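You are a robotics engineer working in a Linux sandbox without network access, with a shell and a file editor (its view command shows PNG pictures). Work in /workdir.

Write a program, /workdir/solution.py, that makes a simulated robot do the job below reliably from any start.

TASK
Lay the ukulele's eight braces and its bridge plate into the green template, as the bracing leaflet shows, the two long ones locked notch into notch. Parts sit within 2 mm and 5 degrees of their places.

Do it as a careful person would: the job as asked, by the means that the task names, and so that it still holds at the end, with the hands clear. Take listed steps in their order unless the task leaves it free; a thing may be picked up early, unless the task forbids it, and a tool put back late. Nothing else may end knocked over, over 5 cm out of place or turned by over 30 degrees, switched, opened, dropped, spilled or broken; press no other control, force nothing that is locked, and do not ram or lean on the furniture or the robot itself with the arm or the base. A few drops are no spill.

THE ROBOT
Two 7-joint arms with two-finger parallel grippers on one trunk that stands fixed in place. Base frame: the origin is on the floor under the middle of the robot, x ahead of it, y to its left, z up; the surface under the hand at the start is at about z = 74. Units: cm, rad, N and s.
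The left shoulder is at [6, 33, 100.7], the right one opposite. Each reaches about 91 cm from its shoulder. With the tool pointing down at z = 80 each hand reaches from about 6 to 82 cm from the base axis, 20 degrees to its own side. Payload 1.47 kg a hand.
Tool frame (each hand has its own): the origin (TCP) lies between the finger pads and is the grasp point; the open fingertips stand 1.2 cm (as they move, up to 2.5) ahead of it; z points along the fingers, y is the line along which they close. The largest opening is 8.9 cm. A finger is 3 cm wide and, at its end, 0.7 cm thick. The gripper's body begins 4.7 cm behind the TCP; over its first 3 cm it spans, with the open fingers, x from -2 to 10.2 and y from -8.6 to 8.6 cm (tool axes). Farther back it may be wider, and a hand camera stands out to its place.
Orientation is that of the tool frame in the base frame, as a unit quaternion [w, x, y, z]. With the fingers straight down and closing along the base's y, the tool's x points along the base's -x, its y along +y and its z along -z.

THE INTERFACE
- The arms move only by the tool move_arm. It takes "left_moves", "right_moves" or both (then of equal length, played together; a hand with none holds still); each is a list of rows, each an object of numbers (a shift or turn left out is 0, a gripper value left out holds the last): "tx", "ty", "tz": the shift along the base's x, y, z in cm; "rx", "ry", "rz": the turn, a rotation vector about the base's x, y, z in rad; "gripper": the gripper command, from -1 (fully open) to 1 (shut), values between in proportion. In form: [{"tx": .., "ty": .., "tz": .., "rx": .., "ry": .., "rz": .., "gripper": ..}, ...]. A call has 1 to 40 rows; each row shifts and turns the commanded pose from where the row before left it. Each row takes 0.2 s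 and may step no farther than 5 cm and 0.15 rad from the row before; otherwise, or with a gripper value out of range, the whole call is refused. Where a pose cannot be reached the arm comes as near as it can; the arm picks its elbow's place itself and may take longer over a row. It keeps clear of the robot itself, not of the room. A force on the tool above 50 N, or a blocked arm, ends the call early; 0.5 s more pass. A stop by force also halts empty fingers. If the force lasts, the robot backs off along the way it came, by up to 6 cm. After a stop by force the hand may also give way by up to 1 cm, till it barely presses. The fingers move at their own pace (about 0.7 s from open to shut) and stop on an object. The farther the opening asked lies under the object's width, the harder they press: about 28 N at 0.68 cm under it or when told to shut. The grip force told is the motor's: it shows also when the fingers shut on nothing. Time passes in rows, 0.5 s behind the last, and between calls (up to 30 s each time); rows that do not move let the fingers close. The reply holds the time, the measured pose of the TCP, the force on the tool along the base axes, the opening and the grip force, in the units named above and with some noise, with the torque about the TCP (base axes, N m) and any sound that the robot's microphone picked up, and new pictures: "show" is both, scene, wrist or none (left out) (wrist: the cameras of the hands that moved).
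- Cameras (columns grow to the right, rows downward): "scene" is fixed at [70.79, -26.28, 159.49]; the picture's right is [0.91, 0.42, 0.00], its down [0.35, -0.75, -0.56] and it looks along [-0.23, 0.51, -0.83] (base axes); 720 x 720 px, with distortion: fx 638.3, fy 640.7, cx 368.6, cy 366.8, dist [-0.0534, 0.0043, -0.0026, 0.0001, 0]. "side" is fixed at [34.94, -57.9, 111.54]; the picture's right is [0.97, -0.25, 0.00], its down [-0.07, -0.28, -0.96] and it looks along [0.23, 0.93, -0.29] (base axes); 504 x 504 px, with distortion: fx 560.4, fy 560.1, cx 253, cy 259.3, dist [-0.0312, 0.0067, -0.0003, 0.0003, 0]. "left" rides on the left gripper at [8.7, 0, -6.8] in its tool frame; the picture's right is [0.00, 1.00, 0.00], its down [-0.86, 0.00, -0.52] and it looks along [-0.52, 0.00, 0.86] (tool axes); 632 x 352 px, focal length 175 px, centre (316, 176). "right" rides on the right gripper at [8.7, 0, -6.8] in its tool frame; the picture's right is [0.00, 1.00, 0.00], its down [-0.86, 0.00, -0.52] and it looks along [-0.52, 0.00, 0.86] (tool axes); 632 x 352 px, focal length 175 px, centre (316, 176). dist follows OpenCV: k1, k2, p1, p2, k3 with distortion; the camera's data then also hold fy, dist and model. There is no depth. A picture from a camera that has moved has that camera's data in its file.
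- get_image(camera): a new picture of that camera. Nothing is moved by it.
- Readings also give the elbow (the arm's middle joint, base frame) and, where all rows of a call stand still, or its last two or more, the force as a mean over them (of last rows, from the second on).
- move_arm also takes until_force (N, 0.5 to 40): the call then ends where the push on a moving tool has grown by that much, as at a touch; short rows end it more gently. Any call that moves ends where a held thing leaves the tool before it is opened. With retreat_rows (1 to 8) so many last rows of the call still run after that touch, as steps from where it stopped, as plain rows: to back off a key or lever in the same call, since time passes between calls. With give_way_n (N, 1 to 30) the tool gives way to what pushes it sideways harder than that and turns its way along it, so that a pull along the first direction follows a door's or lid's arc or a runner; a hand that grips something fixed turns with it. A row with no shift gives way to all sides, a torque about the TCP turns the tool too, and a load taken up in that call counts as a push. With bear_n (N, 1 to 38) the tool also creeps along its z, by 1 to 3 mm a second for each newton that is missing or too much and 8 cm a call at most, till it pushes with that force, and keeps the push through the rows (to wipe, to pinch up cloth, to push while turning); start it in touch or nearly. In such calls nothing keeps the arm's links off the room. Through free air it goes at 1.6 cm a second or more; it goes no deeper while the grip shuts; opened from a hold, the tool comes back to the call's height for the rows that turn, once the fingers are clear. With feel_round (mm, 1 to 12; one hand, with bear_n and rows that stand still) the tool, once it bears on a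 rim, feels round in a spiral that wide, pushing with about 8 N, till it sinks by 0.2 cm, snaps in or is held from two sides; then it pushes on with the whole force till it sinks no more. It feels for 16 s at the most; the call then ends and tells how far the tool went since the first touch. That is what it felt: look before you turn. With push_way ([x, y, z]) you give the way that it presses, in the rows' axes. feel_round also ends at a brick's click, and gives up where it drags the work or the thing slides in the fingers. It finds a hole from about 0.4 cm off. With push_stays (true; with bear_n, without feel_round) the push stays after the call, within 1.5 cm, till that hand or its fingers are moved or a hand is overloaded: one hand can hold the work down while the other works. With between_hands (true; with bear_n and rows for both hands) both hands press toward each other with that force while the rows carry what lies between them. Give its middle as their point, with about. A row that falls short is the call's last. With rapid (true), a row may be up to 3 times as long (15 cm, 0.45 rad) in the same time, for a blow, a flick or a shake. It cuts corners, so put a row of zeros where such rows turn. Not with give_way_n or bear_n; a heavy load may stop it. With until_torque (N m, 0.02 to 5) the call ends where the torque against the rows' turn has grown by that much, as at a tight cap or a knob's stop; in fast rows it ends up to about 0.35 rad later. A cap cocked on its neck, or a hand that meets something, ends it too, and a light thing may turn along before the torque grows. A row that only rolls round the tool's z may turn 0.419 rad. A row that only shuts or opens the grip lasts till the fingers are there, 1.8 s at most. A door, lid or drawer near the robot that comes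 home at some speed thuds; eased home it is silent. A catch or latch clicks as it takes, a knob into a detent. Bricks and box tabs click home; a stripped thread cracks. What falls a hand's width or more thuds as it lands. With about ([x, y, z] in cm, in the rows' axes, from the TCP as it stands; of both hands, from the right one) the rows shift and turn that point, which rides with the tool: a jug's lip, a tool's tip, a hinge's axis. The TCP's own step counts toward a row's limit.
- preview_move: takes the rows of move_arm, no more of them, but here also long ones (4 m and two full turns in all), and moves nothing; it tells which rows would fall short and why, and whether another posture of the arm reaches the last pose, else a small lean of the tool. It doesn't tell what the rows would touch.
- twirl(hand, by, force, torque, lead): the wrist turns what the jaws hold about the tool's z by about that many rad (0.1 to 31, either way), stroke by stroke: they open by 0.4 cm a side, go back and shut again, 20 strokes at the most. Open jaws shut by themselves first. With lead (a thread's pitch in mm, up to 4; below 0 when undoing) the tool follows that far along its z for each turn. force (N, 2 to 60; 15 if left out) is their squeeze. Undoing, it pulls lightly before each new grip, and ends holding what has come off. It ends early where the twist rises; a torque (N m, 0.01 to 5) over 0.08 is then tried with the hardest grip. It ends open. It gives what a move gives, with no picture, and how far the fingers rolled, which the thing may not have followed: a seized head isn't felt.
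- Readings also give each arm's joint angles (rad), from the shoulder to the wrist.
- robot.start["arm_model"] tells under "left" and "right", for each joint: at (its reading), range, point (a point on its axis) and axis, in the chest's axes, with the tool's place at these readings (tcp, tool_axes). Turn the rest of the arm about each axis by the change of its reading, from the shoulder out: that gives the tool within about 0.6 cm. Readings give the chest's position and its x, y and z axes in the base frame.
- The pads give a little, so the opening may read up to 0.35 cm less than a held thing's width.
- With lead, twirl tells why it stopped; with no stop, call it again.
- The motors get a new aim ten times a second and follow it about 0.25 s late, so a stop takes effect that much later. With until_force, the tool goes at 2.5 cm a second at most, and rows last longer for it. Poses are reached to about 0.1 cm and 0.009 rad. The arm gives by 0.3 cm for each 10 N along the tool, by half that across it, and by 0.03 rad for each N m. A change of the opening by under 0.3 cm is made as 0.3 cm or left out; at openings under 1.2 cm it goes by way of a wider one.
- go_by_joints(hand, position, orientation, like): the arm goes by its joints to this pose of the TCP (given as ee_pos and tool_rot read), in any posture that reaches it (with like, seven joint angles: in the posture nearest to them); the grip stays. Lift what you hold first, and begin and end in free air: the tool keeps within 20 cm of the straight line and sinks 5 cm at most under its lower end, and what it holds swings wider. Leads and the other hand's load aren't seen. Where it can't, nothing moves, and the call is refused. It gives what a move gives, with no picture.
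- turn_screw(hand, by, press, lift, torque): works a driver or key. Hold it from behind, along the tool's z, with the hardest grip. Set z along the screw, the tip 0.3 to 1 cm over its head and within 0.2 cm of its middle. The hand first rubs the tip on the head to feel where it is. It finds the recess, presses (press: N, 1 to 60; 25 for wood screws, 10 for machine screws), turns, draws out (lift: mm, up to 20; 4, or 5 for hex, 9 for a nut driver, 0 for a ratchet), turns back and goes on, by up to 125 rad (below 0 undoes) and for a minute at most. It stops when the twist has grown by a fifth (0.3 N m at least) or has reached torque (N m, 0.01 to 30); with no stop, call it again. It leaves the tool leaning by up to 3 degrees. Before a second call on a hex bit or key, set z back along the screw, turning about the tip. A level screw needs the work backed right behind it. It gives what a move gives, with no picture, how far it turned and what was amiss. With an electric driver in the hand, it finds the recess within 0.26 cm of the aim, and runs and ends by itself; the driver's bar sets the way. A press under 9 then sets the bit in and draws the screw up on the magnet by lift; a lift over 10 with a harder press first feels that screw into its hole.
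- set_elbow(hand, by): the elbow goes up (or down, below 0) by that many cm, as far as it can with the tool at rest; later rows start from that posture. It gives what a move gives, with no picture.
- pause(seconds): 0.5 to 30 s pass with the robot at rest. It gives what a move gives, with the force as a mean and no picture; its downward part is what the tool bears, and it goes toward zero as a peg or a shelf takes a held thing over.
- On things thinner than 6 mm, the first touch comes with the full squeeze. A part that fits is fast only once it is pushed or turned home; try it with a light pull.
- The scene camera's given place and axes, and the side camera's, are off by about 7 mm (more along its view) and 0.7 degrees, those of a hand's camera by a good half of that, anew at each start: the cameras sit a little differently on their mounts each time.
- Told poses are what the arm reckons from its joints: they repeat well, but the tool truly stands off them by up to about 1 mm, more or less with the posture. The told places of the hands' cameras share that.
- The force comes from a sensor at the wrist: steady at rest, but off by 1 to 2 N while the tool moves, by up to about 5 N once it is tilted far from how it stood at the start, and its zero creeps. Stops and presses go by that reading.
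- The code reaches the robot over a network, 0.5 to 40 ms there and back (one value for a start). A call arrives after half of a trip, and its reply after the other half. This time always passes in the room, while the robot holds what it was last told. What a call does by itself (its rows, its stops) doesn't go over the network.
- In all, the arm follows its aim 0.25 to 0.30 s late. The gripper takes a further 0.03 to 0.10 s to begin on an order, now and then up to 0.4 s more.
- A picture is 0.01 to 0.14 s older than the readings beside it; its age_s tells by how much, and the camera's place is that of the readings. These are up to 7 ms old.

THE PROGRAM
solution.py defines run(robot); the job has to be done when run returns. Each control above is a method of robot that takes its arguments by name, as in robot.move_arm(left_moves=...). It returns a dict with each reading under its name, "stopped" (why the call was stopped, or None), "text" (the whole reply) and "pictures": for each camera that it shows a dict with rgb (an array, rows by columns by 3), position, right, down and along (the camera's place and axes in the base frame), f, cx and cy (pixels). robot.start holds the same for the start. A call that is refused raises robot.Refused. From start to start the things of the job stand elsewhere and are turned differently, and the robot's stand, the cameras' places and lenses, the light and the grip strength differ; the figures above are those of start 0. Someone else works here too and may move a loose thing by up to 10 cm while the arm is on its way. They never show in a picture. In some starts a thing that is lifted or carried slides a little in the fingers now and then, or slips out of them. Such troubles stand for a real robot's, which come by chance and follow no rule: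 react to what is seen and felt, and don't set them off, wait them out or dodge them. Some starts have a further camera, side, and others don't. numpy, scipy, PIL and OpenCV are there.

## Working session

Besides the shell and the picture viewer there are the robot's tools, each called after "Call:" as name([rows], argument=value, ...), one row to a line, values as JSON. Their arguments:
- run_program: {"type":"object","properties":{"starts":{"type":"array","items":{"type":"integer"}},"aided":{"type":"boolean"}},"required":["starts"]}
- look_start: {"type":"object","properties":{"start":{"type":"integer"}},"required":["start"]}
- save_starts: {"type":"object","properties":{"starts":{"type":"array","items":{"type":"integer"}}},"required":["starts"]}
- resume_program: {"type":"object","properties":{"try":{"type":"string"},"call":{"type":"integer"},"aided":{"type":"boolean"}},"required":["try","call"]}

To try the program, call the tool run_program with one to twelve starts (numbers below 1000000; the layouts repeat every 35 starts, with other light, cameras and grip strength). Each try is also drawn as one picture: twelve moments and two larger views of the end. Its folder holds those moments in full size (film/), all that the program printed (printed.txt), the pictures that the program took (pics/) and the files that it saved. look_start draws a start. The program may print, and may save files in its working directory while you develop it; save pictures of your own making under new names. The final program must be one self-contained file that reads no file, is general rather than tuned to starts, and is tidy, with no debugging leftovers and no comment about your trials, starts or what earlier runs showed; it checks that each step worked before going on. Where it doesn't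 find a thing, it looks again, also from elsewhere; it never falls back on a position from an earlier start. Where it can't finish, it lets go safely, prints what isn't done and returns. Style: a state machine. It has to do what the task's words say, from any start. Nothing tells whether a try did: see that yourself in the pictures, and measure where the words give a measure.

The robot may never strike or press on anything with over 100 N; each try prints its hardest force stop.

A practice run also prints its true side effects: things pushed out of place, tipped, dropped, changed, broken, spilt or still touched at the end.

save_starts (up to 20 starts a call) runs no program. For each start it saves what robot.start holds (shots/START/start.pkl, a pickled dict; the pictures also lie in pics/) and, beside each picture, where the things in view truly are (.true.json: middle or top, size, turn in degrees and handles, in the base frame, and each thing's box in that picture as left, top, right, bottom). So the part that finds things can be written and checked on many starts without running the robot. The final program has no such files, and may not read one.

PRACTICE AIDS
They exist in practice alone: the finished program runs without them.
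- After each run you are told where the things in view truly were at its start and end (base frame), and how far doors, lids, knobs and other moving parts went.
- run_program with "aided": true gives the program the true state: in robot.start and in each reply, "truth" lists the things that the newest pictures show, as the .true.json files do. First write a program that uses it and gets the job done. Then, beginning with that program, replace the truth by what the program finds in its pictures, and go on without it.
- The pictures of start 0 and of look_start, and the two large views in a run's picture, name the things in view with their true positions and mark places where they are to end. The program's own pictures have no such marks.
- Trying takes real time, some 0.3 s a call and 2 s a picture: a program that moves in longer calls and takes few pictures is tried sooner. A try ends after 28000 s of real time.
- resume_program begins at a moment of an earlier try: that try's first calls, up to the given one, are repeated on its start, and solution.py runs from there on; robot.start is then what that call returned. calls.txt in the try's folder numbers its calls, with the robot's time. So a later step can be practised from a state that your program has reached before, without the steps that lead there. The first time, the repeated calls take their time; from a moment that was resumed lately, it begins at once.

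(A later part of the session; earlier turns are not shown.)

View /workdir/w/a.png

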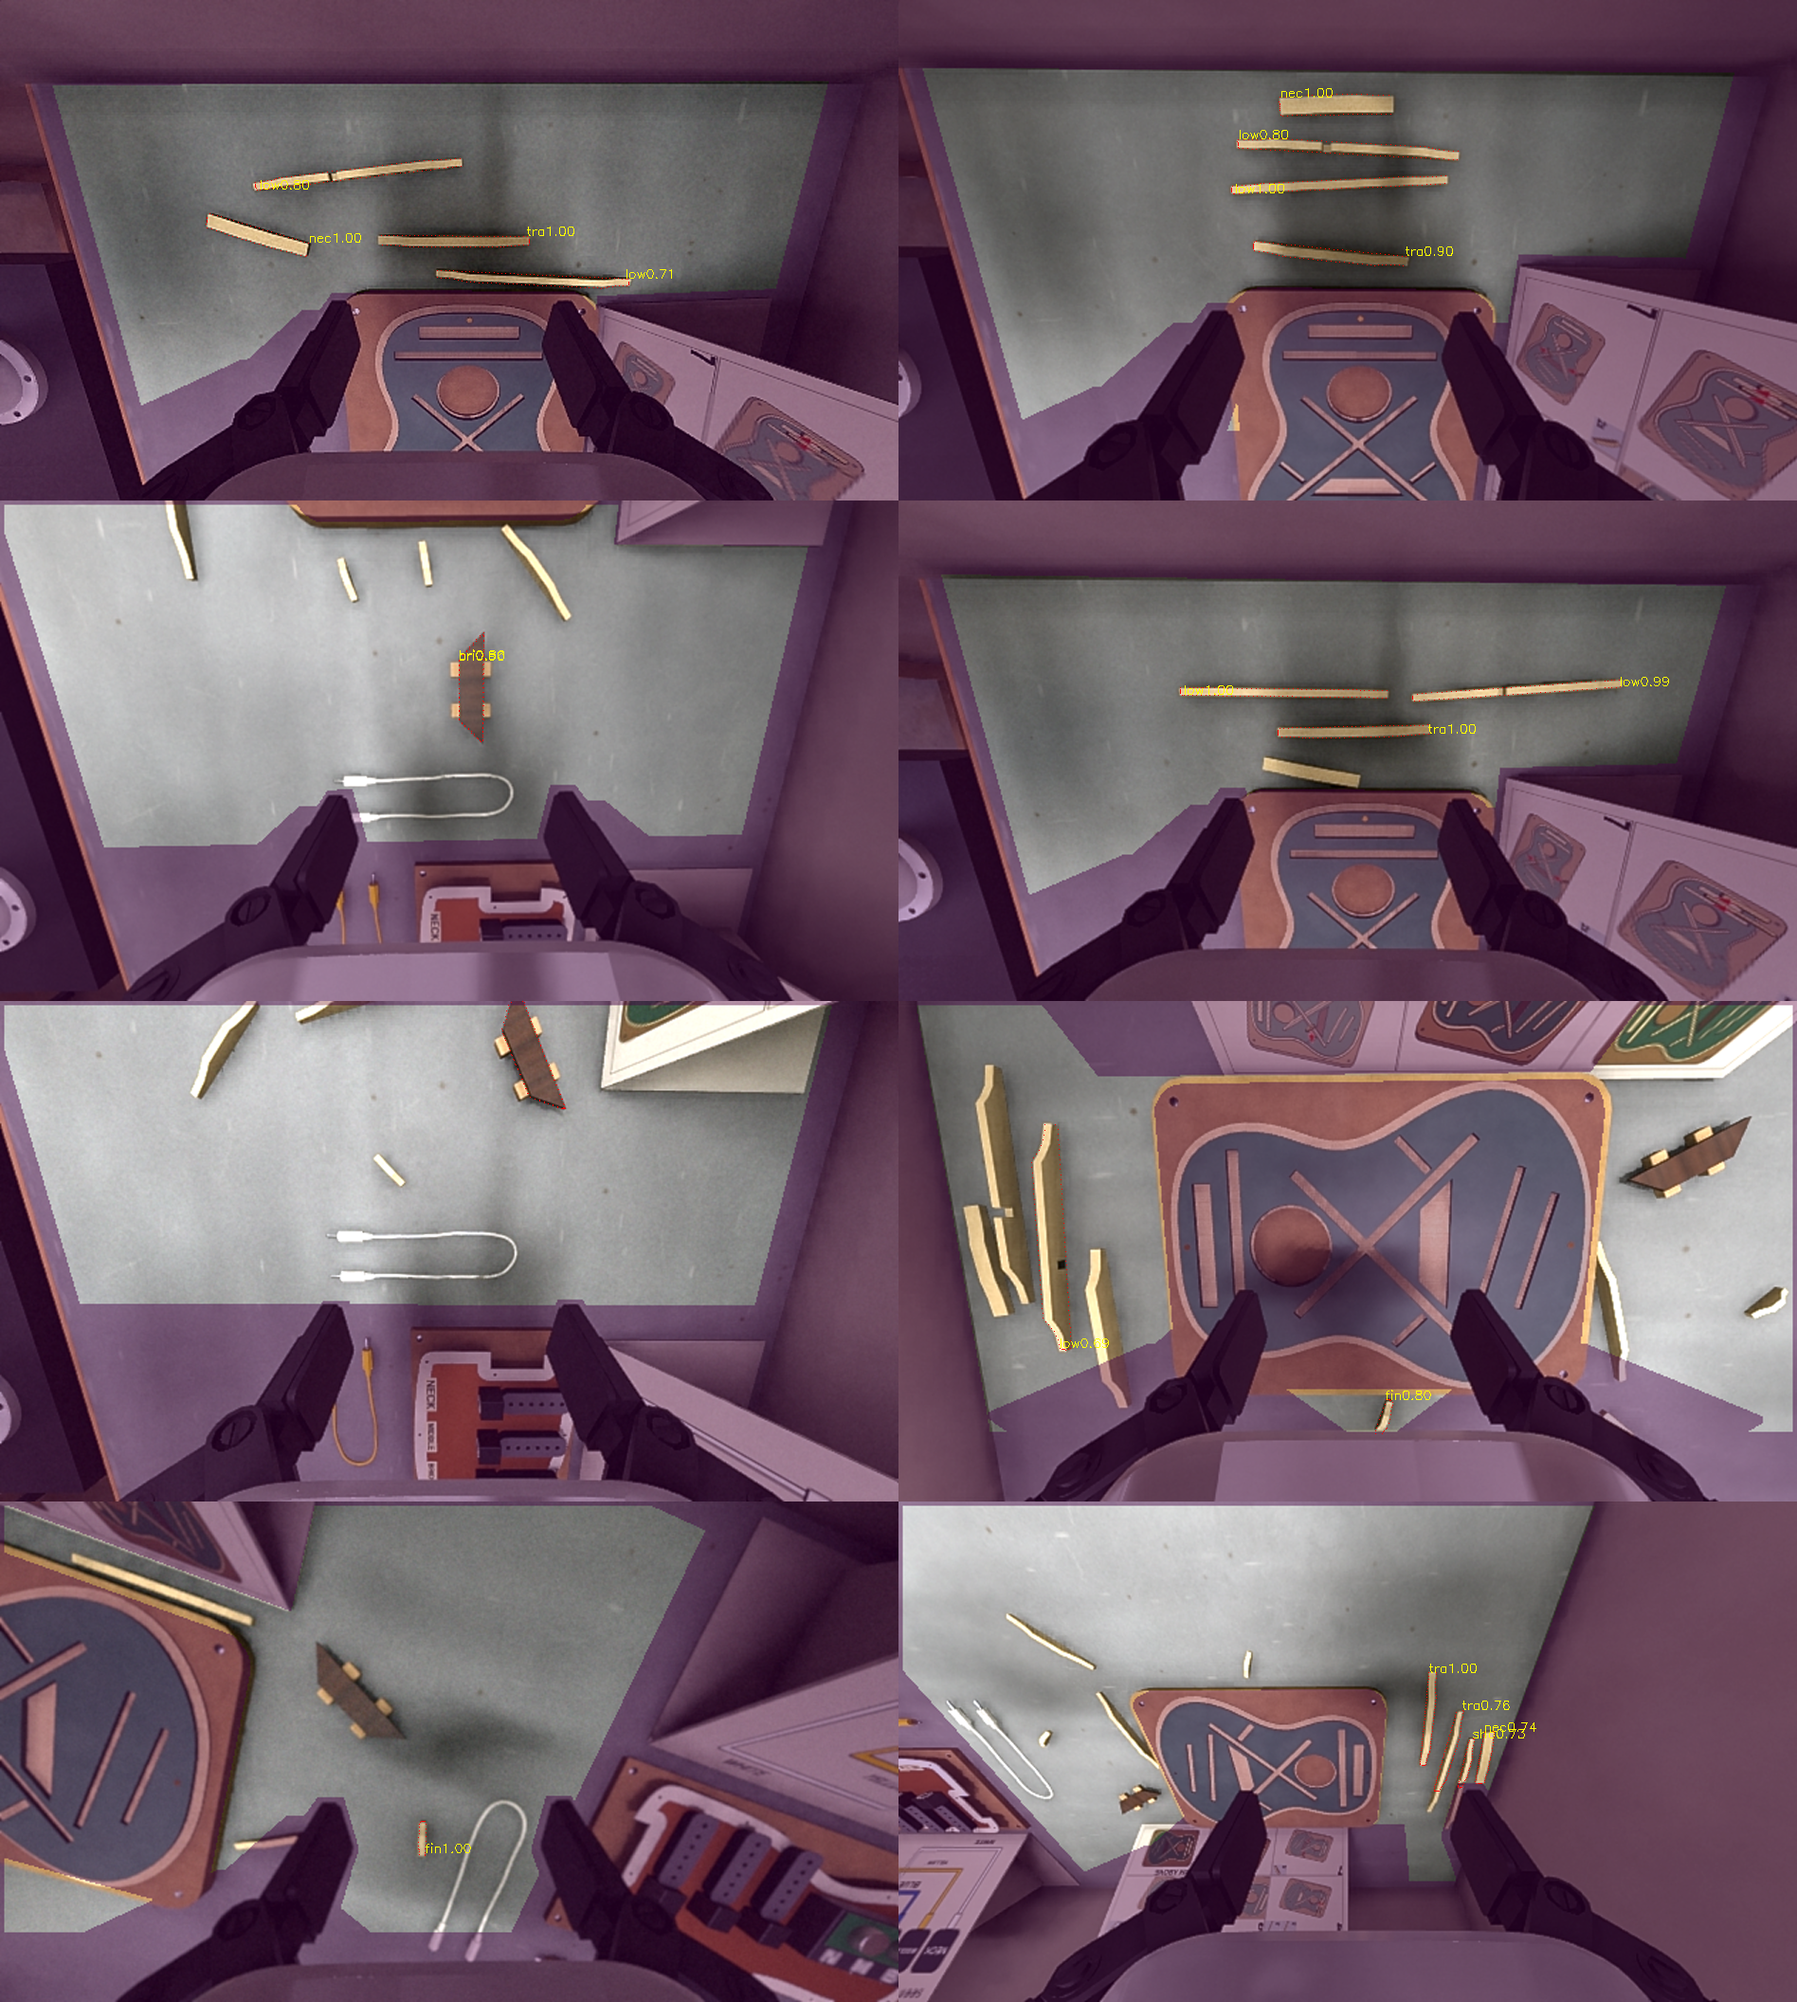

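```bash
cd /workdir; ls; ls src w runs; wc -l src/*; cat src/a_head.py src/b_model.py src/c_arm.py
```

```text
pics
runs
shots
solution.py
src
start0
w
runs:
003_start0
004_start0
005_start0
006_start0
007_start9
008_start9
009_start0
009_start11
009_start18
009_start3
009_start30
009_start4
009_start5
009_start6

src:
a_head.py
b_model.py
c_arm.py
d_view.py
dev_log.py
e_parts.py
f_room.py
g_plan.py
x_probe.py
x_survey.py

w:
a.png
a.py
b.png
ba.pkl
ba.py
c.png
cam.py
he.py
lib.py
m0.png
m1.png
m2.png
m3.png
mont.py
show.py
t1.py
t2.py
t3.py
t4.py
t5.py
t6.py
xbase.py
   38 src/a_head.py
  135 src/b_model.py
  123 src/c_arm.py
  210 src/d_view.py
   19 src/dev_log.py
  177 src/e_parts.py
   81 src/f_room.py
  159 src/g_plan.py
   17 src/x_probe.py
   30 src/x_survey.py
  989 total
"""Lays the ukulele's braces and bridge plate into the green template."""
from dataclasses import dataclass, replace
from functools import lru_cache
from itertools import product

import cv2
import numpy as np
from scipy.spatial.transform import Rotation

rad = np.radians
UP = np.array([0.0, 0.0, 1.0])
DOWN = np.diag([-1.0, 1.0, -1.0])


def turn(vector):
    return Rotation.from_rotvec(vector).as_matrix()


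def turn_of(matrix):
    return Rotation.from_matrix(matrix).as_rotvec()


def about_z(angle):
    return turn([0.0, 0.0, angle])


def wrap(angle, period=2 * np.pi):
    return (angle + period / 2) % period - period / 2


def unit(angle):
    return np.array([np.cos(angle), np.sin(angle)])


def at(xy, z):
    return np.array([xy[0], xy[1], z], float)


# ---------------------------------------------------------------- the kit
# Template frame: origin where the two long slots cross, v toward the neck, heights from its top.

SLOT_DEPTH = 0.38
SLOT_PLAY = 0.05               # on each side of a part
TEMPLATE_OVER_TABLE = 2.26
BOARD_OVER_TABLE = 1.6
BOARD = (-13.3, 13.3, -19.4, 17.4, 2.5)      # u from, to; v from, to; corner radius
NOTCH_AT = -2.0                # along a cross brace, from its middle


@dataclass(frozen=True)
class Kind:
    name: str
    length: float
    width: float
    height: float
    end_height: float
    scallop: float             # length of each carved end
    grip_height: float         # of the fingertips over the part's underside
    short_side: float = 0.0    # of the trapezoid plate, which lies toward its +y
    notch: str = ""

    @property
    def handed(self):
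        """Whether a half turn makes a difference."""
        return bool(self.notch or self.short_side)

    def top(self, s):
        rise = np.clip((self.length / 2 - np.abs(s)) / self.scallop, 0, 1)
        return self.end_height + (self.height - self.end_height) * rise ** 2

    def corners(self, play=0.0):
        a, b = self.length / 2 + play, self.width / 2 + play
        if self.short_side:
            return np.array([[-a - 1.4 * play, -b], [a + 1.4 * play, -b],
                             [self.short_side / 2 + 0.4 * play, b], [-self.short_side / 2 - 0.4 * play, b]])
        return np.array([[-a, -b], [a, -b], [a, b], [-a, b]])


LOWER = Kind("lower cross brace", 21.0, 0.7, 1.5, 0.35, 3.5, 0.5, notch="top")
UPPER = Kind("upper cross brace", 21.0, 0.7, 1.5, 0.35, 3.5, 0.5, notch="under")
NECK = Kind("neck brace", 10.4, 1.4, 0.8, 0.45, 3.0, 0.33)
TRANSVERSE = Kind("transverse bar", 15.8, 0.9, 1.6, 0.4, 3.5, 0.5)
PLATE = Kind("bridge plate", 10.8, 2.4, 0.4, 0.4, 1.0, 0.14, short_side=6.0)
LONG_TONE = Kind("long tone bar", 14.0, 0.6, 1.3, 0.4, 3.2, 0.5)
SHORT_TONE = Kind("short tone bar", 10.0, 0.6, 1.2, 0.4, 3.2, 0.5)
FINGER = Kind("finger brace", 3.6, 0.6, 1.0, 0.45, 1.35, 0.42)
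REST = Kind("plate rest", 5.4, 4.0, 0.8, 0.8, 1.0, 0.0)


@dataclass(frozen=True)
class Slot:
    kind: Kind
    u: float
    v: float
    angle: float

    def corners(self):
        return self.kind.corners(SLOT_PLAY) @ about_z(self.angle)[:2, :2].T + [self.u, self.v]


SLOTS = (                      # in the leaflet's order
    Slot(LOWER, 1.414, -1.414, rad(-45)),
    Slot(UPPER, -1.414, -1.414, rad(225)),
    Slot(NECK, 0.0, 13.66, 0.0),
    Slot(TRANSVERSE, 0.0, 10.96, 0.0),
    Slot(PLATE, 0.0, -5.786, 0.0),
    Slot(LONG_TONE, -0.4, -10.97, rad(-14)),
    Slot(SHORT_TONE, -0.6, -14.37, rad(-14)),
    Slot(FINGER, 7.43, -3.79, rad(45)),
    Slot(FINGER, -7.43, -3.79, rad(-45)),
)


@dataclass
class Frame:
    """A place and axes in the base frame."""
    origin: np.ndarray
    axes: np.ndarray

    @staticmethod
    def level(xy, z, yaw):
        return Frame(at(xy, z), about_z(yaw))

    @property
    def yaw(self):
        return float(np.arctan2(self.axes[1, 0], self.axes[0, 0]))

    def out(self, points):
        return points @ self.axes.T + self.origin

    def into(self, points):
        return (points - self.origin) @ self.axes

    def then(self, inner):
        return Frame(self.out(inner.origin), self.axes @ inner.axes)

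    def relative(self, other):
        return Frame(self.into(other.origin), self.axes.T @ other.axes)

    def nudged(self, six):
        return self.then(Frame(six[:3], turn(six[3:])))


def rim(corners, spacing, margin=0.0):
    """Points along a polygon's sides, with the outward normals there."""
    points, normals = [], []
    for a, b in zip(corners, np.roll(corners, -1, axis=0)):
        length = np.linalg.norm(b - a)
        d = (b - a) / length
        s = np.linspace(margin, length - margin, max(3, int(length / spacing)))
        points.append(a + s[:, None] * d)
        normals.append(np.tile([d[1], -d[0]], (len(s), 1)))
    return np.vstack(points), np.vstack(normals)


def outside(corners, points):
    """Distance of points outside a convex polygon (less at its corners, below 0 within)."""
    d = np.roll(corners, -1, axis=0) - corners
    normals = np.stack([d[:, 1], -d[:, 0]], 1) / np.linalg.norm(d, axis=1)[:, None]
    return (points[..., :2] @ normals.T - np.sum(corners * normals, 1)).max(-1)


def outside_board(template, points):
    u0, u1, v0, v1, radius = BOARD
    q = template.into(points)[..., :2] - [(u0 + u1) / 2, (v0 + v1) / 2]
    q = np.abs(q) - [(u1 - u0) / 2 - radius, (v1 - v0) / 2 - radius]
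    return np.linalg.norm(np.maximum(q, 0), axis=-1) + np.minimum(q.max(-1), 0) - radius


def flat(points, z=0.0):
    return np.concatenate([points, np.broadcast_to(np.asarray(z, float), points.shape[:-1])[..., None]], -1)


# ---------------------------------------------------------------- the arms

SHOULDER = {"left": np.array([6.0, 33.0, 100.7]), "right": np.array([6.0, -33.0, 100.7])}
WRIST_MIDDLE = -np.pi          # tool yaw less the arm's heading, with the last joint at zero
WRIST_RANGE = rad(155)
ARM_REACH = 64.0               # shoulder to wrist joint, not quite stretched


def heading(hand, p):
    return np.arctan2(p[1] - SHOULDER[hand][1], p[0] - SHOULDER[hand][0])


def wound(hand, p, yaw):
    """The same yaw, in the winding that the last joint allows at p."""
    middle = heading(hand, p) + WRIST_MIDDLE
    return middle + wrap(yaw - middle)


def attitude(yaw, tilt=(0.0, 0.0)):
    """Tool axes for a yaw and a lean (about the tool's x and y) off straight down."""
    return about_z(yaw) @ DOWN @ turn([tilt[0], tilt[1], 0.0])


def in_reach(hand, p, yaw, tilt=(0.0, 0.0), slack=0.0):
    if abs(wrap(yaw - heading(hand, p) - WRIST_MIDDLE)) > WRIST_RANGE:
        return False
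    axis = attitude(yaw, tilt)[:, 2]
    flange = p - 24.7 * axis - SHOULDER[hand]
    along = flange @ axis
    across = np.linalg.norm(flange - along * axis) - 7.6
    return 30.0 < np.hypot(along, across) < ARM_REACH + slack


def grip_for(opening):
    return float(np.clip(1.0 - opening / 4.44, -1.0, 1.0))


def tip_ahead(opening):
    """How far the fingertips stand ahead of the TCP."""
    return float(np.interp(opening, [0, 1.1, 1.8, 2.6, 4.4, 8.9], [2.43, 2.50, 2.53, 2.51, 2.36, 1.22]))


class Arm:
    """One arm, moved to absolute poses. Keeps track of the commanded pose."""

    def __init__(self, robot, hand):
        self.robot, self.hand = robot, hand
        self.camera_error = np.zeros(6)
        self.white_balance = np.ones(3, np.float32)
        self.read(robot.start)
        self.resync()

    def read(self, reply):
        self.reply = reply
        w, x, y, z = reply[self.hand + "_tool_rot"]
        self.R = Rotation.from_quat([x, y, z, w]).as_matrix()
        self.p = np.array(reply[self.hand + "_ee_pos"], float)
        self.force = np.array(reply.get(self.hand + "_mean force", reply[self.hand + "_ft_force"]), float)
        self.opening = reply[self.hand + "_opening"]
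        self.joints = np.array(reply[self.hand + "_joint angles"], float)

    def resync(self):
        """Takes the measured pose as the commanded one."""
        lean = np.cross(-UP, self.R[:, 2])
        lean *= np.arccos(np.clip(-self.R[2, 2], -1, 1)) / max(np.linalg.norm(lean), 1e-9)
        upright = turn(-lean) @ self.R
        self.aim = self.p.copy()
        self.yaw = wound(self.hand, self.p, np.arctan2(-upright[1, 0], -upright[0, 0]))
        self.tilt = (upright.T @ lean)[:2]

    def rows(self, p, yaw, tilt, step):
        swing = abs(yaw - self.yaw) + np.linalg.norm(tilt - self.tilt)
        n = max(1, int(np.ceil(max(np.linalg.norm(p - self.aim) / step, swing / 0.14))))
        axes = [attitude(self.yaw + (yaw - self.yaw) * t, self.tilt + (tilt - self.tilt) * t)
                for t in np.linspace(0, 1, n + 1)]
        keys = ("tx", "ty", "tz", "rx", "ry", "rz")
        rows = [dict(zip(keys, map(float, np.r_[(p - self.aim) / n, turn_of(b @ a.T)])))
                for a, b in zip(axes, axes[1:])]
        self.aim, self.yaw, self.tilt = p, yaw, tilt
        return rows

    def send(self, rows, **options):
        """Plays the rows. False where the move was stopped on its way."""
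        for first in range(0, len(rows), 40):
            last = first + 40 >= len(rows)
            extra = {k: v for k, v in options.items() if last or k != "show"}
            self.read(self.robot.move_arm(**{self.hand + "_moves": rows[first:first + 40]}, **extra))
            if self.reply["stopped"]:
                self.resync()
                return False
        return True

    def move(self, *poses, step=4.0, opening=None, rest=0, **options):
        """Goes through poses (position, yaw, tilt); what a pose leaves out stays."""
        rows = []
        for pose in poses:
            p, yaw, tilt = (tuple(pose) + (None, None))[:3]
            p = np.array(p, float)
            rows += self.rows(p, self.yaw if yaw is None else wound(self.hand, p, yaw),
                              self.tilt if tilt is None else np.array(tilt, float), step)
        rows += [{} for _ in range(rest)]
        if opening is not None:
            rows[0]["gripper"] = grip_for(opening)
        return self.send(rows, **options)

    def shift(self, by, **options):
        return self.move((self.aim + by,), **options)

    def set_opening(self, opening, **options):
        return self.send([{"gripper": grip_for(opening)}, {}], **options)

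    def set_posture(self, p, yaw, tilt=(0.0, 0.0)):
        """Goes to a pose by the joints, with the elbow upright and the wrist unwound."""
        side = 1.0 if self.hand == "right" else -1.0
        twist = wrap(yaw - heading(self.hand, p) - WRIST_MIDDLE)
        like = [side * heading(self.hand, p), 0.1, 0.0, 1.9, 0.0, 1.1, -side * twist]
        x, y, z, w = Rotation.from_matrix(attitude(yaw, tilt)).as_quat()
        self.read(self.robot.go_by_joints(hand=self.hand, position=[float(v) for v in p],
                                          orientation=[float(v) for v in (w, x, y, z)],
                                          like=[float(v) for v in like]))
        self.resync()
```

```bash
cd /workdir; cat src/d_view.py src/e_parts.py
```

```text
# ---------------------------------------------------------------- pictures

def sample(image, pixels):
    pixels = np.asarray(pixels, np.float32)
    return cv2.remap(image, pixels[..., 0], pixels[..., 1], cv2.INTER_LINEAR, borderMode=cv2.BORDER_CONSTANT)


class View:
    """A picture of a hand's camera, with the pose that it was taken from."""

    def __init__(self, arm):
        picture = arm.reply["pictures"][arm.hand]
        self.arm = arm
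        self.raw = np.asarray(picture["rgb"])
        self.f = picture["f"]
        self.centre = np.array([picture["cx"], picture["cy"]]) - 0.5
        u, _, vt = np.linalg.svd(np.stack([picture["right"], picture["down"], picture["along"]], 1))
        self.told = Frame(np.array(picture["position"], float), u @ vt)
        self.tool = Frame(arm.p, arm.R)
        self.clear = self.past_fingers(arm.opening)

    @property
    def camera(self):
        return self.told.nudged(self.arm.camera_error)

    @property
    def rgb(self):
        return self.raw.astype(np.float32) * self.arm.white_balance

    def project(self, points, camera=None):
        q = (camera or self.camera).into(points)
        return self.f * q[..., :2] / np.maximum(q[..., 2:], 0.05) + self.centre

    def past_fingers(self, opening):
        """1 where the hand itself is not in the way."""
        clear = np.ones(self.raw.shape[:2], np.uint8)
        tip, half = tip_ahead(opening), opening / 2
        pieces = ([(1.6, half, tip), (1.6, half + 0.8, tip), (1.7, half, tip - 4.5), (1.7, half + 1.0, tip - 4.5)],
                  [(1.7, half, tip - 1.1), (1.7, half + 1.5, tip - 1.1), (2.1, half, tip - 4.5), (2.1, half + 2, tip - 4.2)],
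                  [(2.1, half + 2.0, tip - 3.6), (2.1, half, tip - 3.6), (2.1, 0.5, -4.7), (2.1, 5.8 + 0.7 * half, -4.3)])
        for side in (-1, 1):
            for piece in pieces:
                points = np.array([(x * sign, y * side, z) for x, y, z in piece for sign in (-1, 1)])
                hull = cv2.convexHull(self.project(self.tool.out(points)).round().astype(np.int32))
                cv2.fillConvexPoly(clear, hull, 0)
        clear[305:] = 0
        clear[[0, -1]] = clear[:, [0, -1]] = 0
        return cv2.erode(clear, np.ones((5, 5), np.uint8)).astype(np.float32)

    def covered(self, points):
        """1 where the convex body with these corners covers the picture."""
        q = self.camera.into(points)
        near, far = q[q[:, 2] < 1.0], q[q[:, 2] >= 1.0]
        cuts = [a + (far - a) * ((1.0 - a[2]) / (far[:, 2:] - a[2])) for a in near]
        mask = np.zeros(self.clear.shape, np.uint8)
        if len(far):
            pixels = self.project(self.camera.out(np.vstack([far, *cuts])))
            cv2.fillConvexPoly(mask, cv2.convexHull(pixels.round().astype(np.int32)), 1)
        return mask

    def sees(self, pixels):
        return sample(self.clear, pixels) > 0.99


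class Plan:
    """A grid on a level plane, onto which views are laid."""

    def __init__(self, x0, x1, y0, y1, z, cell):
        self.corner, self.cell = np.array([x0, y0]), cell
        self.points = flat(np.stack(np.meshgrid(np.arange(x0, x1, cell), np.arange(y0, y1, cell)), -1), z)

    def place(self, pixels):
        return self.corner + np.asarray(pixels) * self.cell

    def paint(self, views):
        """Colours from the nearest view that sees each cell, and where any does."""
        colours = np.zeros(self.points.shape, np.float32)
        nearest = np.full(self.points.shape[:2], np.inf)
        for view in views:
            pixels = view.project(self.points)
            way = self.points - view.camera.origin
            cost = np.linalg.norm(way, axis=-1) + np.linalg.norm(way[..., :2], axis=-1)
            better = view.sees(pixels) & (cost < nearest)
            colours[better] = sample(view.rgb, pixels)[better]
            nearest[better] = cost[better]
        return colours, np.isfinite(nearest)


def hues(rgb):
    """Red over green and green over blue, as logarithms: both 0 on the grey table."""
    r, g, b = np.moveaxis(np.log(rgb + 6.0), -1, 0)
    return r - g, g - b


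def edge_steps(image, pixels, normals, reach):
    """Where along each normal the image falls most steeply, and by how much."""
    t = np.arange(-reach - 1, reach + 1.01, 0.25)
    along = normals[:, ::-1] * [-1, 1]
    lines = pixels[:, None] + t[None, :, None] * normals[:, None]
    profile = sum(sample(image, lines + s * along[:, None]) for s in (-0.7, 0, 0.7)) / 3
    fall, t = profile[:, :-4] - profile[:, 4:], t[2:-2]
    best = np.argmax(fall[:, 2:-2], 1) + 2
    steepest = fall[np.arange(len(pixels)), best]
    weight = np.clip(fall - 0.4 * steepest[:, None], 0, None) * (np.abs(t - t[best][:, None]) <= 1.5)
    return (weight * t).sum(1) / (weight.sum(1) + 1e-9), steepest


def picture_normals(view, points, normals, tangents):
    """Pixels of edge points, the edges' normals in the picture, and pixels per cm along these."""
    pixels = view.project(points)
    along = view.project(points + 0.01 * tangents) - pixels
    across = (view.project(points + 0.01 * normals) - pixels) / 0.01
    n = along[:, ::-1] * [1, -1] / (np.linalg.norm(along, axis=1)[:, None] + 1e-12)
    scale = np.sum(n * across, 1)
    return pixels, n * np.where(scale < 0, -1, 1)[:, None], np.abs(scale)


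def solve(residuals, x, spread, tolerance, rounds=3):
    """Robust least squares, with each unknown held near 0 by its spread."""
    for _ in range(rounds):
        r = residuals(x)
        jacobian = np.stack([(residuals(x + 1e-5 * e) - r) / 1e-5 for e in np.eye(len(x))], 1)
        weight = 1 / (tolerance ** 2 + r ** 2)
        x = x - np.linalg.solve(jacobian.T @ (jacobian * weight[:, None]) + np.diag(spread ** -2.0),
                                jacobian.T @ (weight * r) + x / spread ** 2)
    return x


# ---------------------------------------------------------------- finding the template

def find_template(view, z, yaws=rad(np.arange(-180, 180, 2.0))):
    """Rough pose of the template, by the pattern of its slots; None if it is not in the view."""
    plan = Plan(20, 100, -30, 70, z, 0.25)
    colours, seen = plan.paint([view])
    green = (np.clip(-hues(colours)[0], -0.4, 0.7) * seen).astype(np.float32)
    best = (0.15, None)
    for yaw in yaws:
        slots = np.zeros((145, 145), np.uint8)
        for slot in SLOTS:
            corners = slot.corners() @ about_z(yaw)[:2, :2].T / plan.cell + 72
            cv2.fillConvexPoly(slots, (corners * 16).round().astype(np.int32), 1, shift=4)
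        around = cv2.dilate(slots, np.ones((5, 5), np.uint8)) - slots
        pattern = (around / around.sum() - slots / slots.sum()).astype(np.float32)
        _, score, _, where = cv2.minMaxLoc(cv2.matchTemplate(green, pattern, cv2.TM_CCORR))
        if score > best[0]:
            best = (score, Frame.level(plan.place(np.add(where, 72)), z, yaw))
    return best[1]


def slot_edges(view, template, slots, reach):
    """The edges of the slots' pale floors in a view: template points, pixels found, normals."""
    points, normals, spans = [], [], []
    for slot in slots:
        corners = slot.corners()
        p, n = rim(corners, 0.2, 0.15)
        alone = np.all([outside(other.corners(), p) > 0.45 for other in SLOTS if other is not slot], 0)
        points.append(p[alone])
        normals.append(n[alone])
        spans.append(np.ptp(corners @ n[alone].T, axis=0))
    p, n, span = flat(np.vstack(points)), flat(np.vstack(normals)), np.concatenate(spans)
    way = p - template.into(view.camera.origin)
    slope = np.sum(way * n, 1) / -way[:, 2]
    p[slope > 0, 2] = -0.33                      # on a far side the floor ends at the wall's foot
    pixels, m, scale = picture_normals(view, template.out(p), n @ template.axes.T, np.cross(UP, n) @ template.axes.T)
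    offset, step = edge_steps(view.rgb[..., 0], pixels, m, reach)
    found = view.sees(pixels[None])[0] & (step > 8) & ((span - 0.33 * np.abs(slope)) * scale > 2.5)
    found &= np.linalg.norm(way[:, :2], axis=1) < -1.6 * way[:, 2]
    return p[found], (pixels + offset[:, None] * m)[found], m[found]


def fit_template(view, template, slots, spread, reaches):
    """The template as it appears in one view, and the edge points that agree with it."""
    x = np.zeros(7)
    for reach in reaches:
        p, q, m = slot_edges(view, template.nudged(x[:6]), slots, reach)

        def residuals(x):
            return np.sum((view.project(template.nudged(x[:6]).out(p)) - q) * m, 1) + x[6]

        x = solve(residuals, x, np.r_[spread, 0.3], reach / 4)
    good = np.abs(residuals(x)) < 0.7
    return template.nudged(x[:6]), (p[good], q[good], m[good])


def calibrate(views, template, spread):
    """Fits one camera's mounting and the template's pose to the views; None if they disagree."""
    arm, edges = views[0].arm, []
    for view in views:
        rough = find_template(view, template.origin[2], template.yaw + rad(np.arange(-4, 4.1)))
        if rough is not None:
            found = fit_template(view, rough, SLOTS, [0.3, 0.3, 0.5, 0.02, 0.02, 0.02], (3, 3, 2, 2, 1.5))[1]
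            if len(found[0]) > 150:
                edges.append((view, *found))
    if 2 * len(edges) < len(views):
        return None

    def residuals(x):
        frame = template.nudged(x[6:12])
        return np.concatenate([np.sum((view.project(frame.out(p), view.told.nudged(x[:6])) - q) * m, 1)
                               for view, p, q, m in edges]) + x[12]

    x = np.zeros(13)
    for tolerance in (5.0, 1.0):
        x = solve(residuals, x, np.r_[[0.5] * 3, [0.012] * 3, spread, 0.3], tolerance)
    if np.median(np.abs(residuals(x))) > 0.7:
        return None
    arm.camera_error = x[:6]
    return template.nudged(x[6:12])


# ---------------------------------------------------------------- finding the parts

@lru_cache(None)
def edges_of(kind):
    """Points on a part's edges: places, tangents, and the normals of the two faces that meet there."""
    if kind.short_side or kind is REST:
        shape, depths, axes = kind.corners(), (0.0, kind.height), np.eye(3)
    else:
        s = kind.length / 2 - kind.scallop * np.linspace(0, 1, 4)
        s = np.r_[s, -s[::-1]]
        shape = np.vstack([[[s[-1], 0], [s[0], 0]], np.stack([s, kind.top(s)], 1)])
        depths, axes = (-kind.width / 2, kind.width / 2), np.eye(3)[[0, 2, 1]]
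    p, n = rim(shape, 0.22, 0.1)
    pieces = [(flat(p, depth), np.cross(UP, flat(n)), flat(n), np.tile(UP * side, (len(p), 1)))
              for depth, side in zip(depths, (-1, 1))]
    sides = flat(np.roll(shape, -1, axis=0) - shape)
    normals = np.cross(sides, UP) / np.linalg.norm(sides, axis=1)[:, None]
    for share in np.linspace(0.25, 0.75, 6):
        pieces.append((flat(shape, depths[0] + share * (depths[1] - depths[0])), np.tile(UP, (len(shape), 1)),
                       normals, np.roll(normals, 1, axis=0)))
    return tuple(np.vstack(column) @ axes for column in zip(*pieces))


@dataclass
class Part:
    """A thing as seen. Its frame has the origin in the middle of the underside and x along it."""
    kind: Kind
    frame: Frame
    score: float = 0.0

    @property
    def middle(self):
        return self.frame.out(UP * self.kind.height / 2)

    @property
    def upright(self):
        return self.frame.axes[2, 2] > 0.9

    def points(self):
        return self.frame.out(edges_of(self.kind)[0])

    def distance(self, points):
        """How far points are from the part; below 0 within it."""
        x, y, z = np.moveaxis(self.frame.into(points), -1, 0)
        if self.kind is REST:
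            beside = np.maximum(np.abs(np.abs(x) - 2.0) - 0.7, np.abs(y) - REST.width / 2)
        else:
            beside = outside(self.kind.corners(), np.stack([x, y], -1))
        return np.maximum(beside, np.maximum(z - self.kind.top(x), -z))

    def half_turned(self):
        return replace(self, frame=self.frame.nudged(np.array([0, 0, 0, 0, 0, np.pi])))


def tint(view, kind, linear=False):
    """High on the part, 0 on the table and below 0 on the template; unless linear, also in shade."""
    r, g, b = np.moveaxis(view.rgb, -1, 0)
    colour = 1.5 * (r - 1.6 * g + 0.6 * b) if kind is PLATE else r - b
    return colour if linear else colour / (r + b + 25)


def outline(view, part, sharp=False):
    """A part's outline in a view: its own points, their pixels, the outward normals there, and
    which points lie against the background. sharp takes the rim of the top face for the sides."""
    p, tangents, n1, n2 = edges_of(part.kind)
    way = part.frame.into(view.camera.origin) - p
    way /= np.linalg.norm(way, axis=1)[:, None]
    outer = np.sum(way * n1, 1) * np.sum(way * n2, 1) < 0
    keep = outer
    if sharp and part.kind is not PLATE:
        keep = (np.maximum(n1[:, 2], n2[:, 2]) > 0.5) | (outer & (np.abs(tangents[:, 1]) > 0.9))
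    keep = keep & (np.abs(np.sum(way * tangents, 1)) < 0.93) & (np.sum(n1 * n2, 1) < 0.5)
    turned = part.frame.axes.T
    away = np.where(outer[:, None], n1 + n2, (n1 + n2) * [1, 1, 0])
    pixels, m, _ = picture_normals(view, part.frame.out(p[keep]), away[keep] @ turned, tangents[keep] @ turned)
    return p[keep], pixels, m, outer[keep]


def fit_part(views, part, spread, reaches, masks=None, sharp=False):
    """Moves a part's model onto its outline in the views. spread is in the part's own axes.

    Colour finds the outline in any light but bleeds by a pixel; brightness (sharp) does not."""
    colours = [tint(view, part.kind) for view in views]
    passes = [(reach, False) for reach in reaches] + [(2.0, True), (1.5, True)] * sharp
    x, score = np.zeros(7), 0.0
    for reach, crisp in passes:
        guess, edges = replace(part, frame=part.frame.nudged(x[:6])), []
        for view, colour, mask in zip(views, colours, masks or [view.clear for view in views]):
            p, pixels, m, outer = outline(view, guess, crisp)
            image = colour if not crisp else tint(view, PLATE, True) if part.kind is PLATE else view.rgb[..., 0]
            offset, step = edge_steps(image, pixels + (0 if crisp else 0.7) * m, m, reach)
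            found = pixels + (offset[:, None] + (0 if crisp else 0.7)) * m
            within, beyond = (sample(colour, (found + d * m)[None])[0] for d in (-1.5, 2.5))
            plain = (step > (4 if crisp else 0.02)) & (within > 0.06) & ((beyond < 0.55 * within) | ~outer)
            seen = view.sees(pixels[None])[0] & (sample(mask, (pixels + 2.5 * m)[None])[0] > 0.99)
            edges.append((view, p[seen], found[seen], m[seen], plain[seen]))
        plain = np.concatenate([edge[4] for edge in edges])
        bleed = 0.0 if crisp else 0.7

        def residuals(x):
            frame = part.frame.nudged(x[:6])
            return plain * (bleed + x[6] + np.concatenate([np.sum((view.project(frame.out(p)) - q) * m, 1)
                                                           for view, p, q, m, _ in edges]))

        x = solve(residuals, x * np.r_[np.ones(6), 0], np.r_[spread, 0.15], 0.3 if crisp else reach / 3)
        if not crisp and len(plain) > 10:
            agrees = plain & (np.abs(residuals(x)) < 1.1)
            along = np.concatenate([edge[1][:, 0] for edge in edges]) / (part.kind.length / 2)
            tip = 0.7 if part.kind is PLATE else 0.995
            ends = [agrees[where].mean() if where.any() else 0.0 for where in (along > tip, along < -tip)]
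            score = agrees.mean() * (0.5 + 0.5 * np.mean(ends)) * min(1.0, 1.8 - abs(x[6]))
    return Part(part.kind, part.frame.nudged(x[:6]), float(score))


ON_A_LEVEL = np.array([0.5, 0.5, 1e-4, 1e-5, 1e-5, 0.1])


def blobs(view, mask, z):
    """Wood-coloured patches within the mask: (reddish, middle, yaw, length) of each."""
    x, y, _ = view.camera.origin
    plan = Plan(x - 30, x + 30, y - 30, y + 30, z, 0.125)
    pixels = view.project(plan.points)
    seen = sample(mask, pixels) > 0.99
    red, yellow = hues(cv2.GaussianBlur(sample(view.rgb, pixels), (0, 0), 1.0))
    plate = seen & (red > 0.15) & (yellow < 0.5 * red)
    plate = cv2.morphologyEx(plate.astype(np.uint8), cv2.MORPH_OPEN, np.ones((4, 4), np.uint8))
    wood = seen & (yellow > 0.18) & (red + yellow > 0.3) & (yellow < 0.8)
    wood &= cv2.dilate(plate, np.ones((19, 19), np.uint8)) == 0
    for reddish, patches in ((True, plate), (False, wood.astype(np.uint8))):
        for contour in cv2.findContours(patches, cv2.RETR_EXTERNAL, cv2.CHAIN_APPROX_NONE)[0]:
            middle, size, angle = cv2.minAreaRect(contour)
            yaw = rad(angle) + (np.pi / 2 if size[1] > size[0] else 0)
            if cv2.contourArea(contour) * plan.cell ** 2 > 1.0:
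                yield reddish, plan.place(middle), yaw, max(size) * plan.cell


def notch_side(views, part, notch):
    """Evidence for a notch toward the part's -x (above 0) or toward its +x (below 0)."""
    evidence = []
    for view in views:
        eye = part.frame.into(view.camera.origin)
        line, image = np.array([0.0, 0.0, part.kind.height]), np.log(view.rgb[..., 0] + 6)
        if notch == "under":
            line, image = np.array([0.0, np.sign(eye[1]) * part.kind.width / 2, 0.45]), 5 * tint(view, part.kind)
        if (abs(eye[1]) > 0.5 * eye[2]) != (notch == "under") or abs(eye[0]) > eye[2]:
            continue
        along = np.arange(-1.2, 1.21, 0.1)
        pixels = view.project(part.frame.out(line + np.add.outer([NOTCH_AT, -NOTCH_AT], along)[..., None] * [1, 0, 0]))
        if view.sees(pixels).all():
            values = sample(image, pixels)
            beside = np.minimum(values[:, along < -0.65].mean(1), values[:, along > 0.65].mean(1))
            dips = beside - np.sort(values[:, np.abs(along) < 0.45])[:, :4].mean(1)
            evidence.append(max(dips[0], 0) - max(dips[1], 0))
    return max(evidence, key=abs, default=0.0)


def find_parts(views, room, kinds):
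    """The parts that stand on the table, as far as the views show them."""
    found = []
    for view in views:
        mask = room.table_mask(view)
        for reddish, middle, yaw, length in blobs(view, mask, room.table + 0.6):
            for kind in kinds:
                if reddish != (kind is PLATE) or not -1.0 - 1.5 * reddish < length - kind.length < 1.4:
                    continue
                for z, way in product((0.0, REST.height), (0, np.pi)) if reddish else [(0.0, 0.0)]:
                    guess = Part(kind, Frame.level(middle, room.table + z, yaw + way))
                    part = fit_part([view], guess, ON_A_LEVEL, (5, 3, 2), [mask])
                    distance = np.linalg.norm(part.middle[:2] - view.camera.origin[:2])
                    found.append((part.score - 0.01 * distance, part))
    parts = []
    for _, part in sorted(found, key=lambda entry: -entry[0]):
        if part.score > 0.6 and all(other.distance(part.points()).min() > 0.2 for other in parts):
            parts.append(part)
    return parts
```

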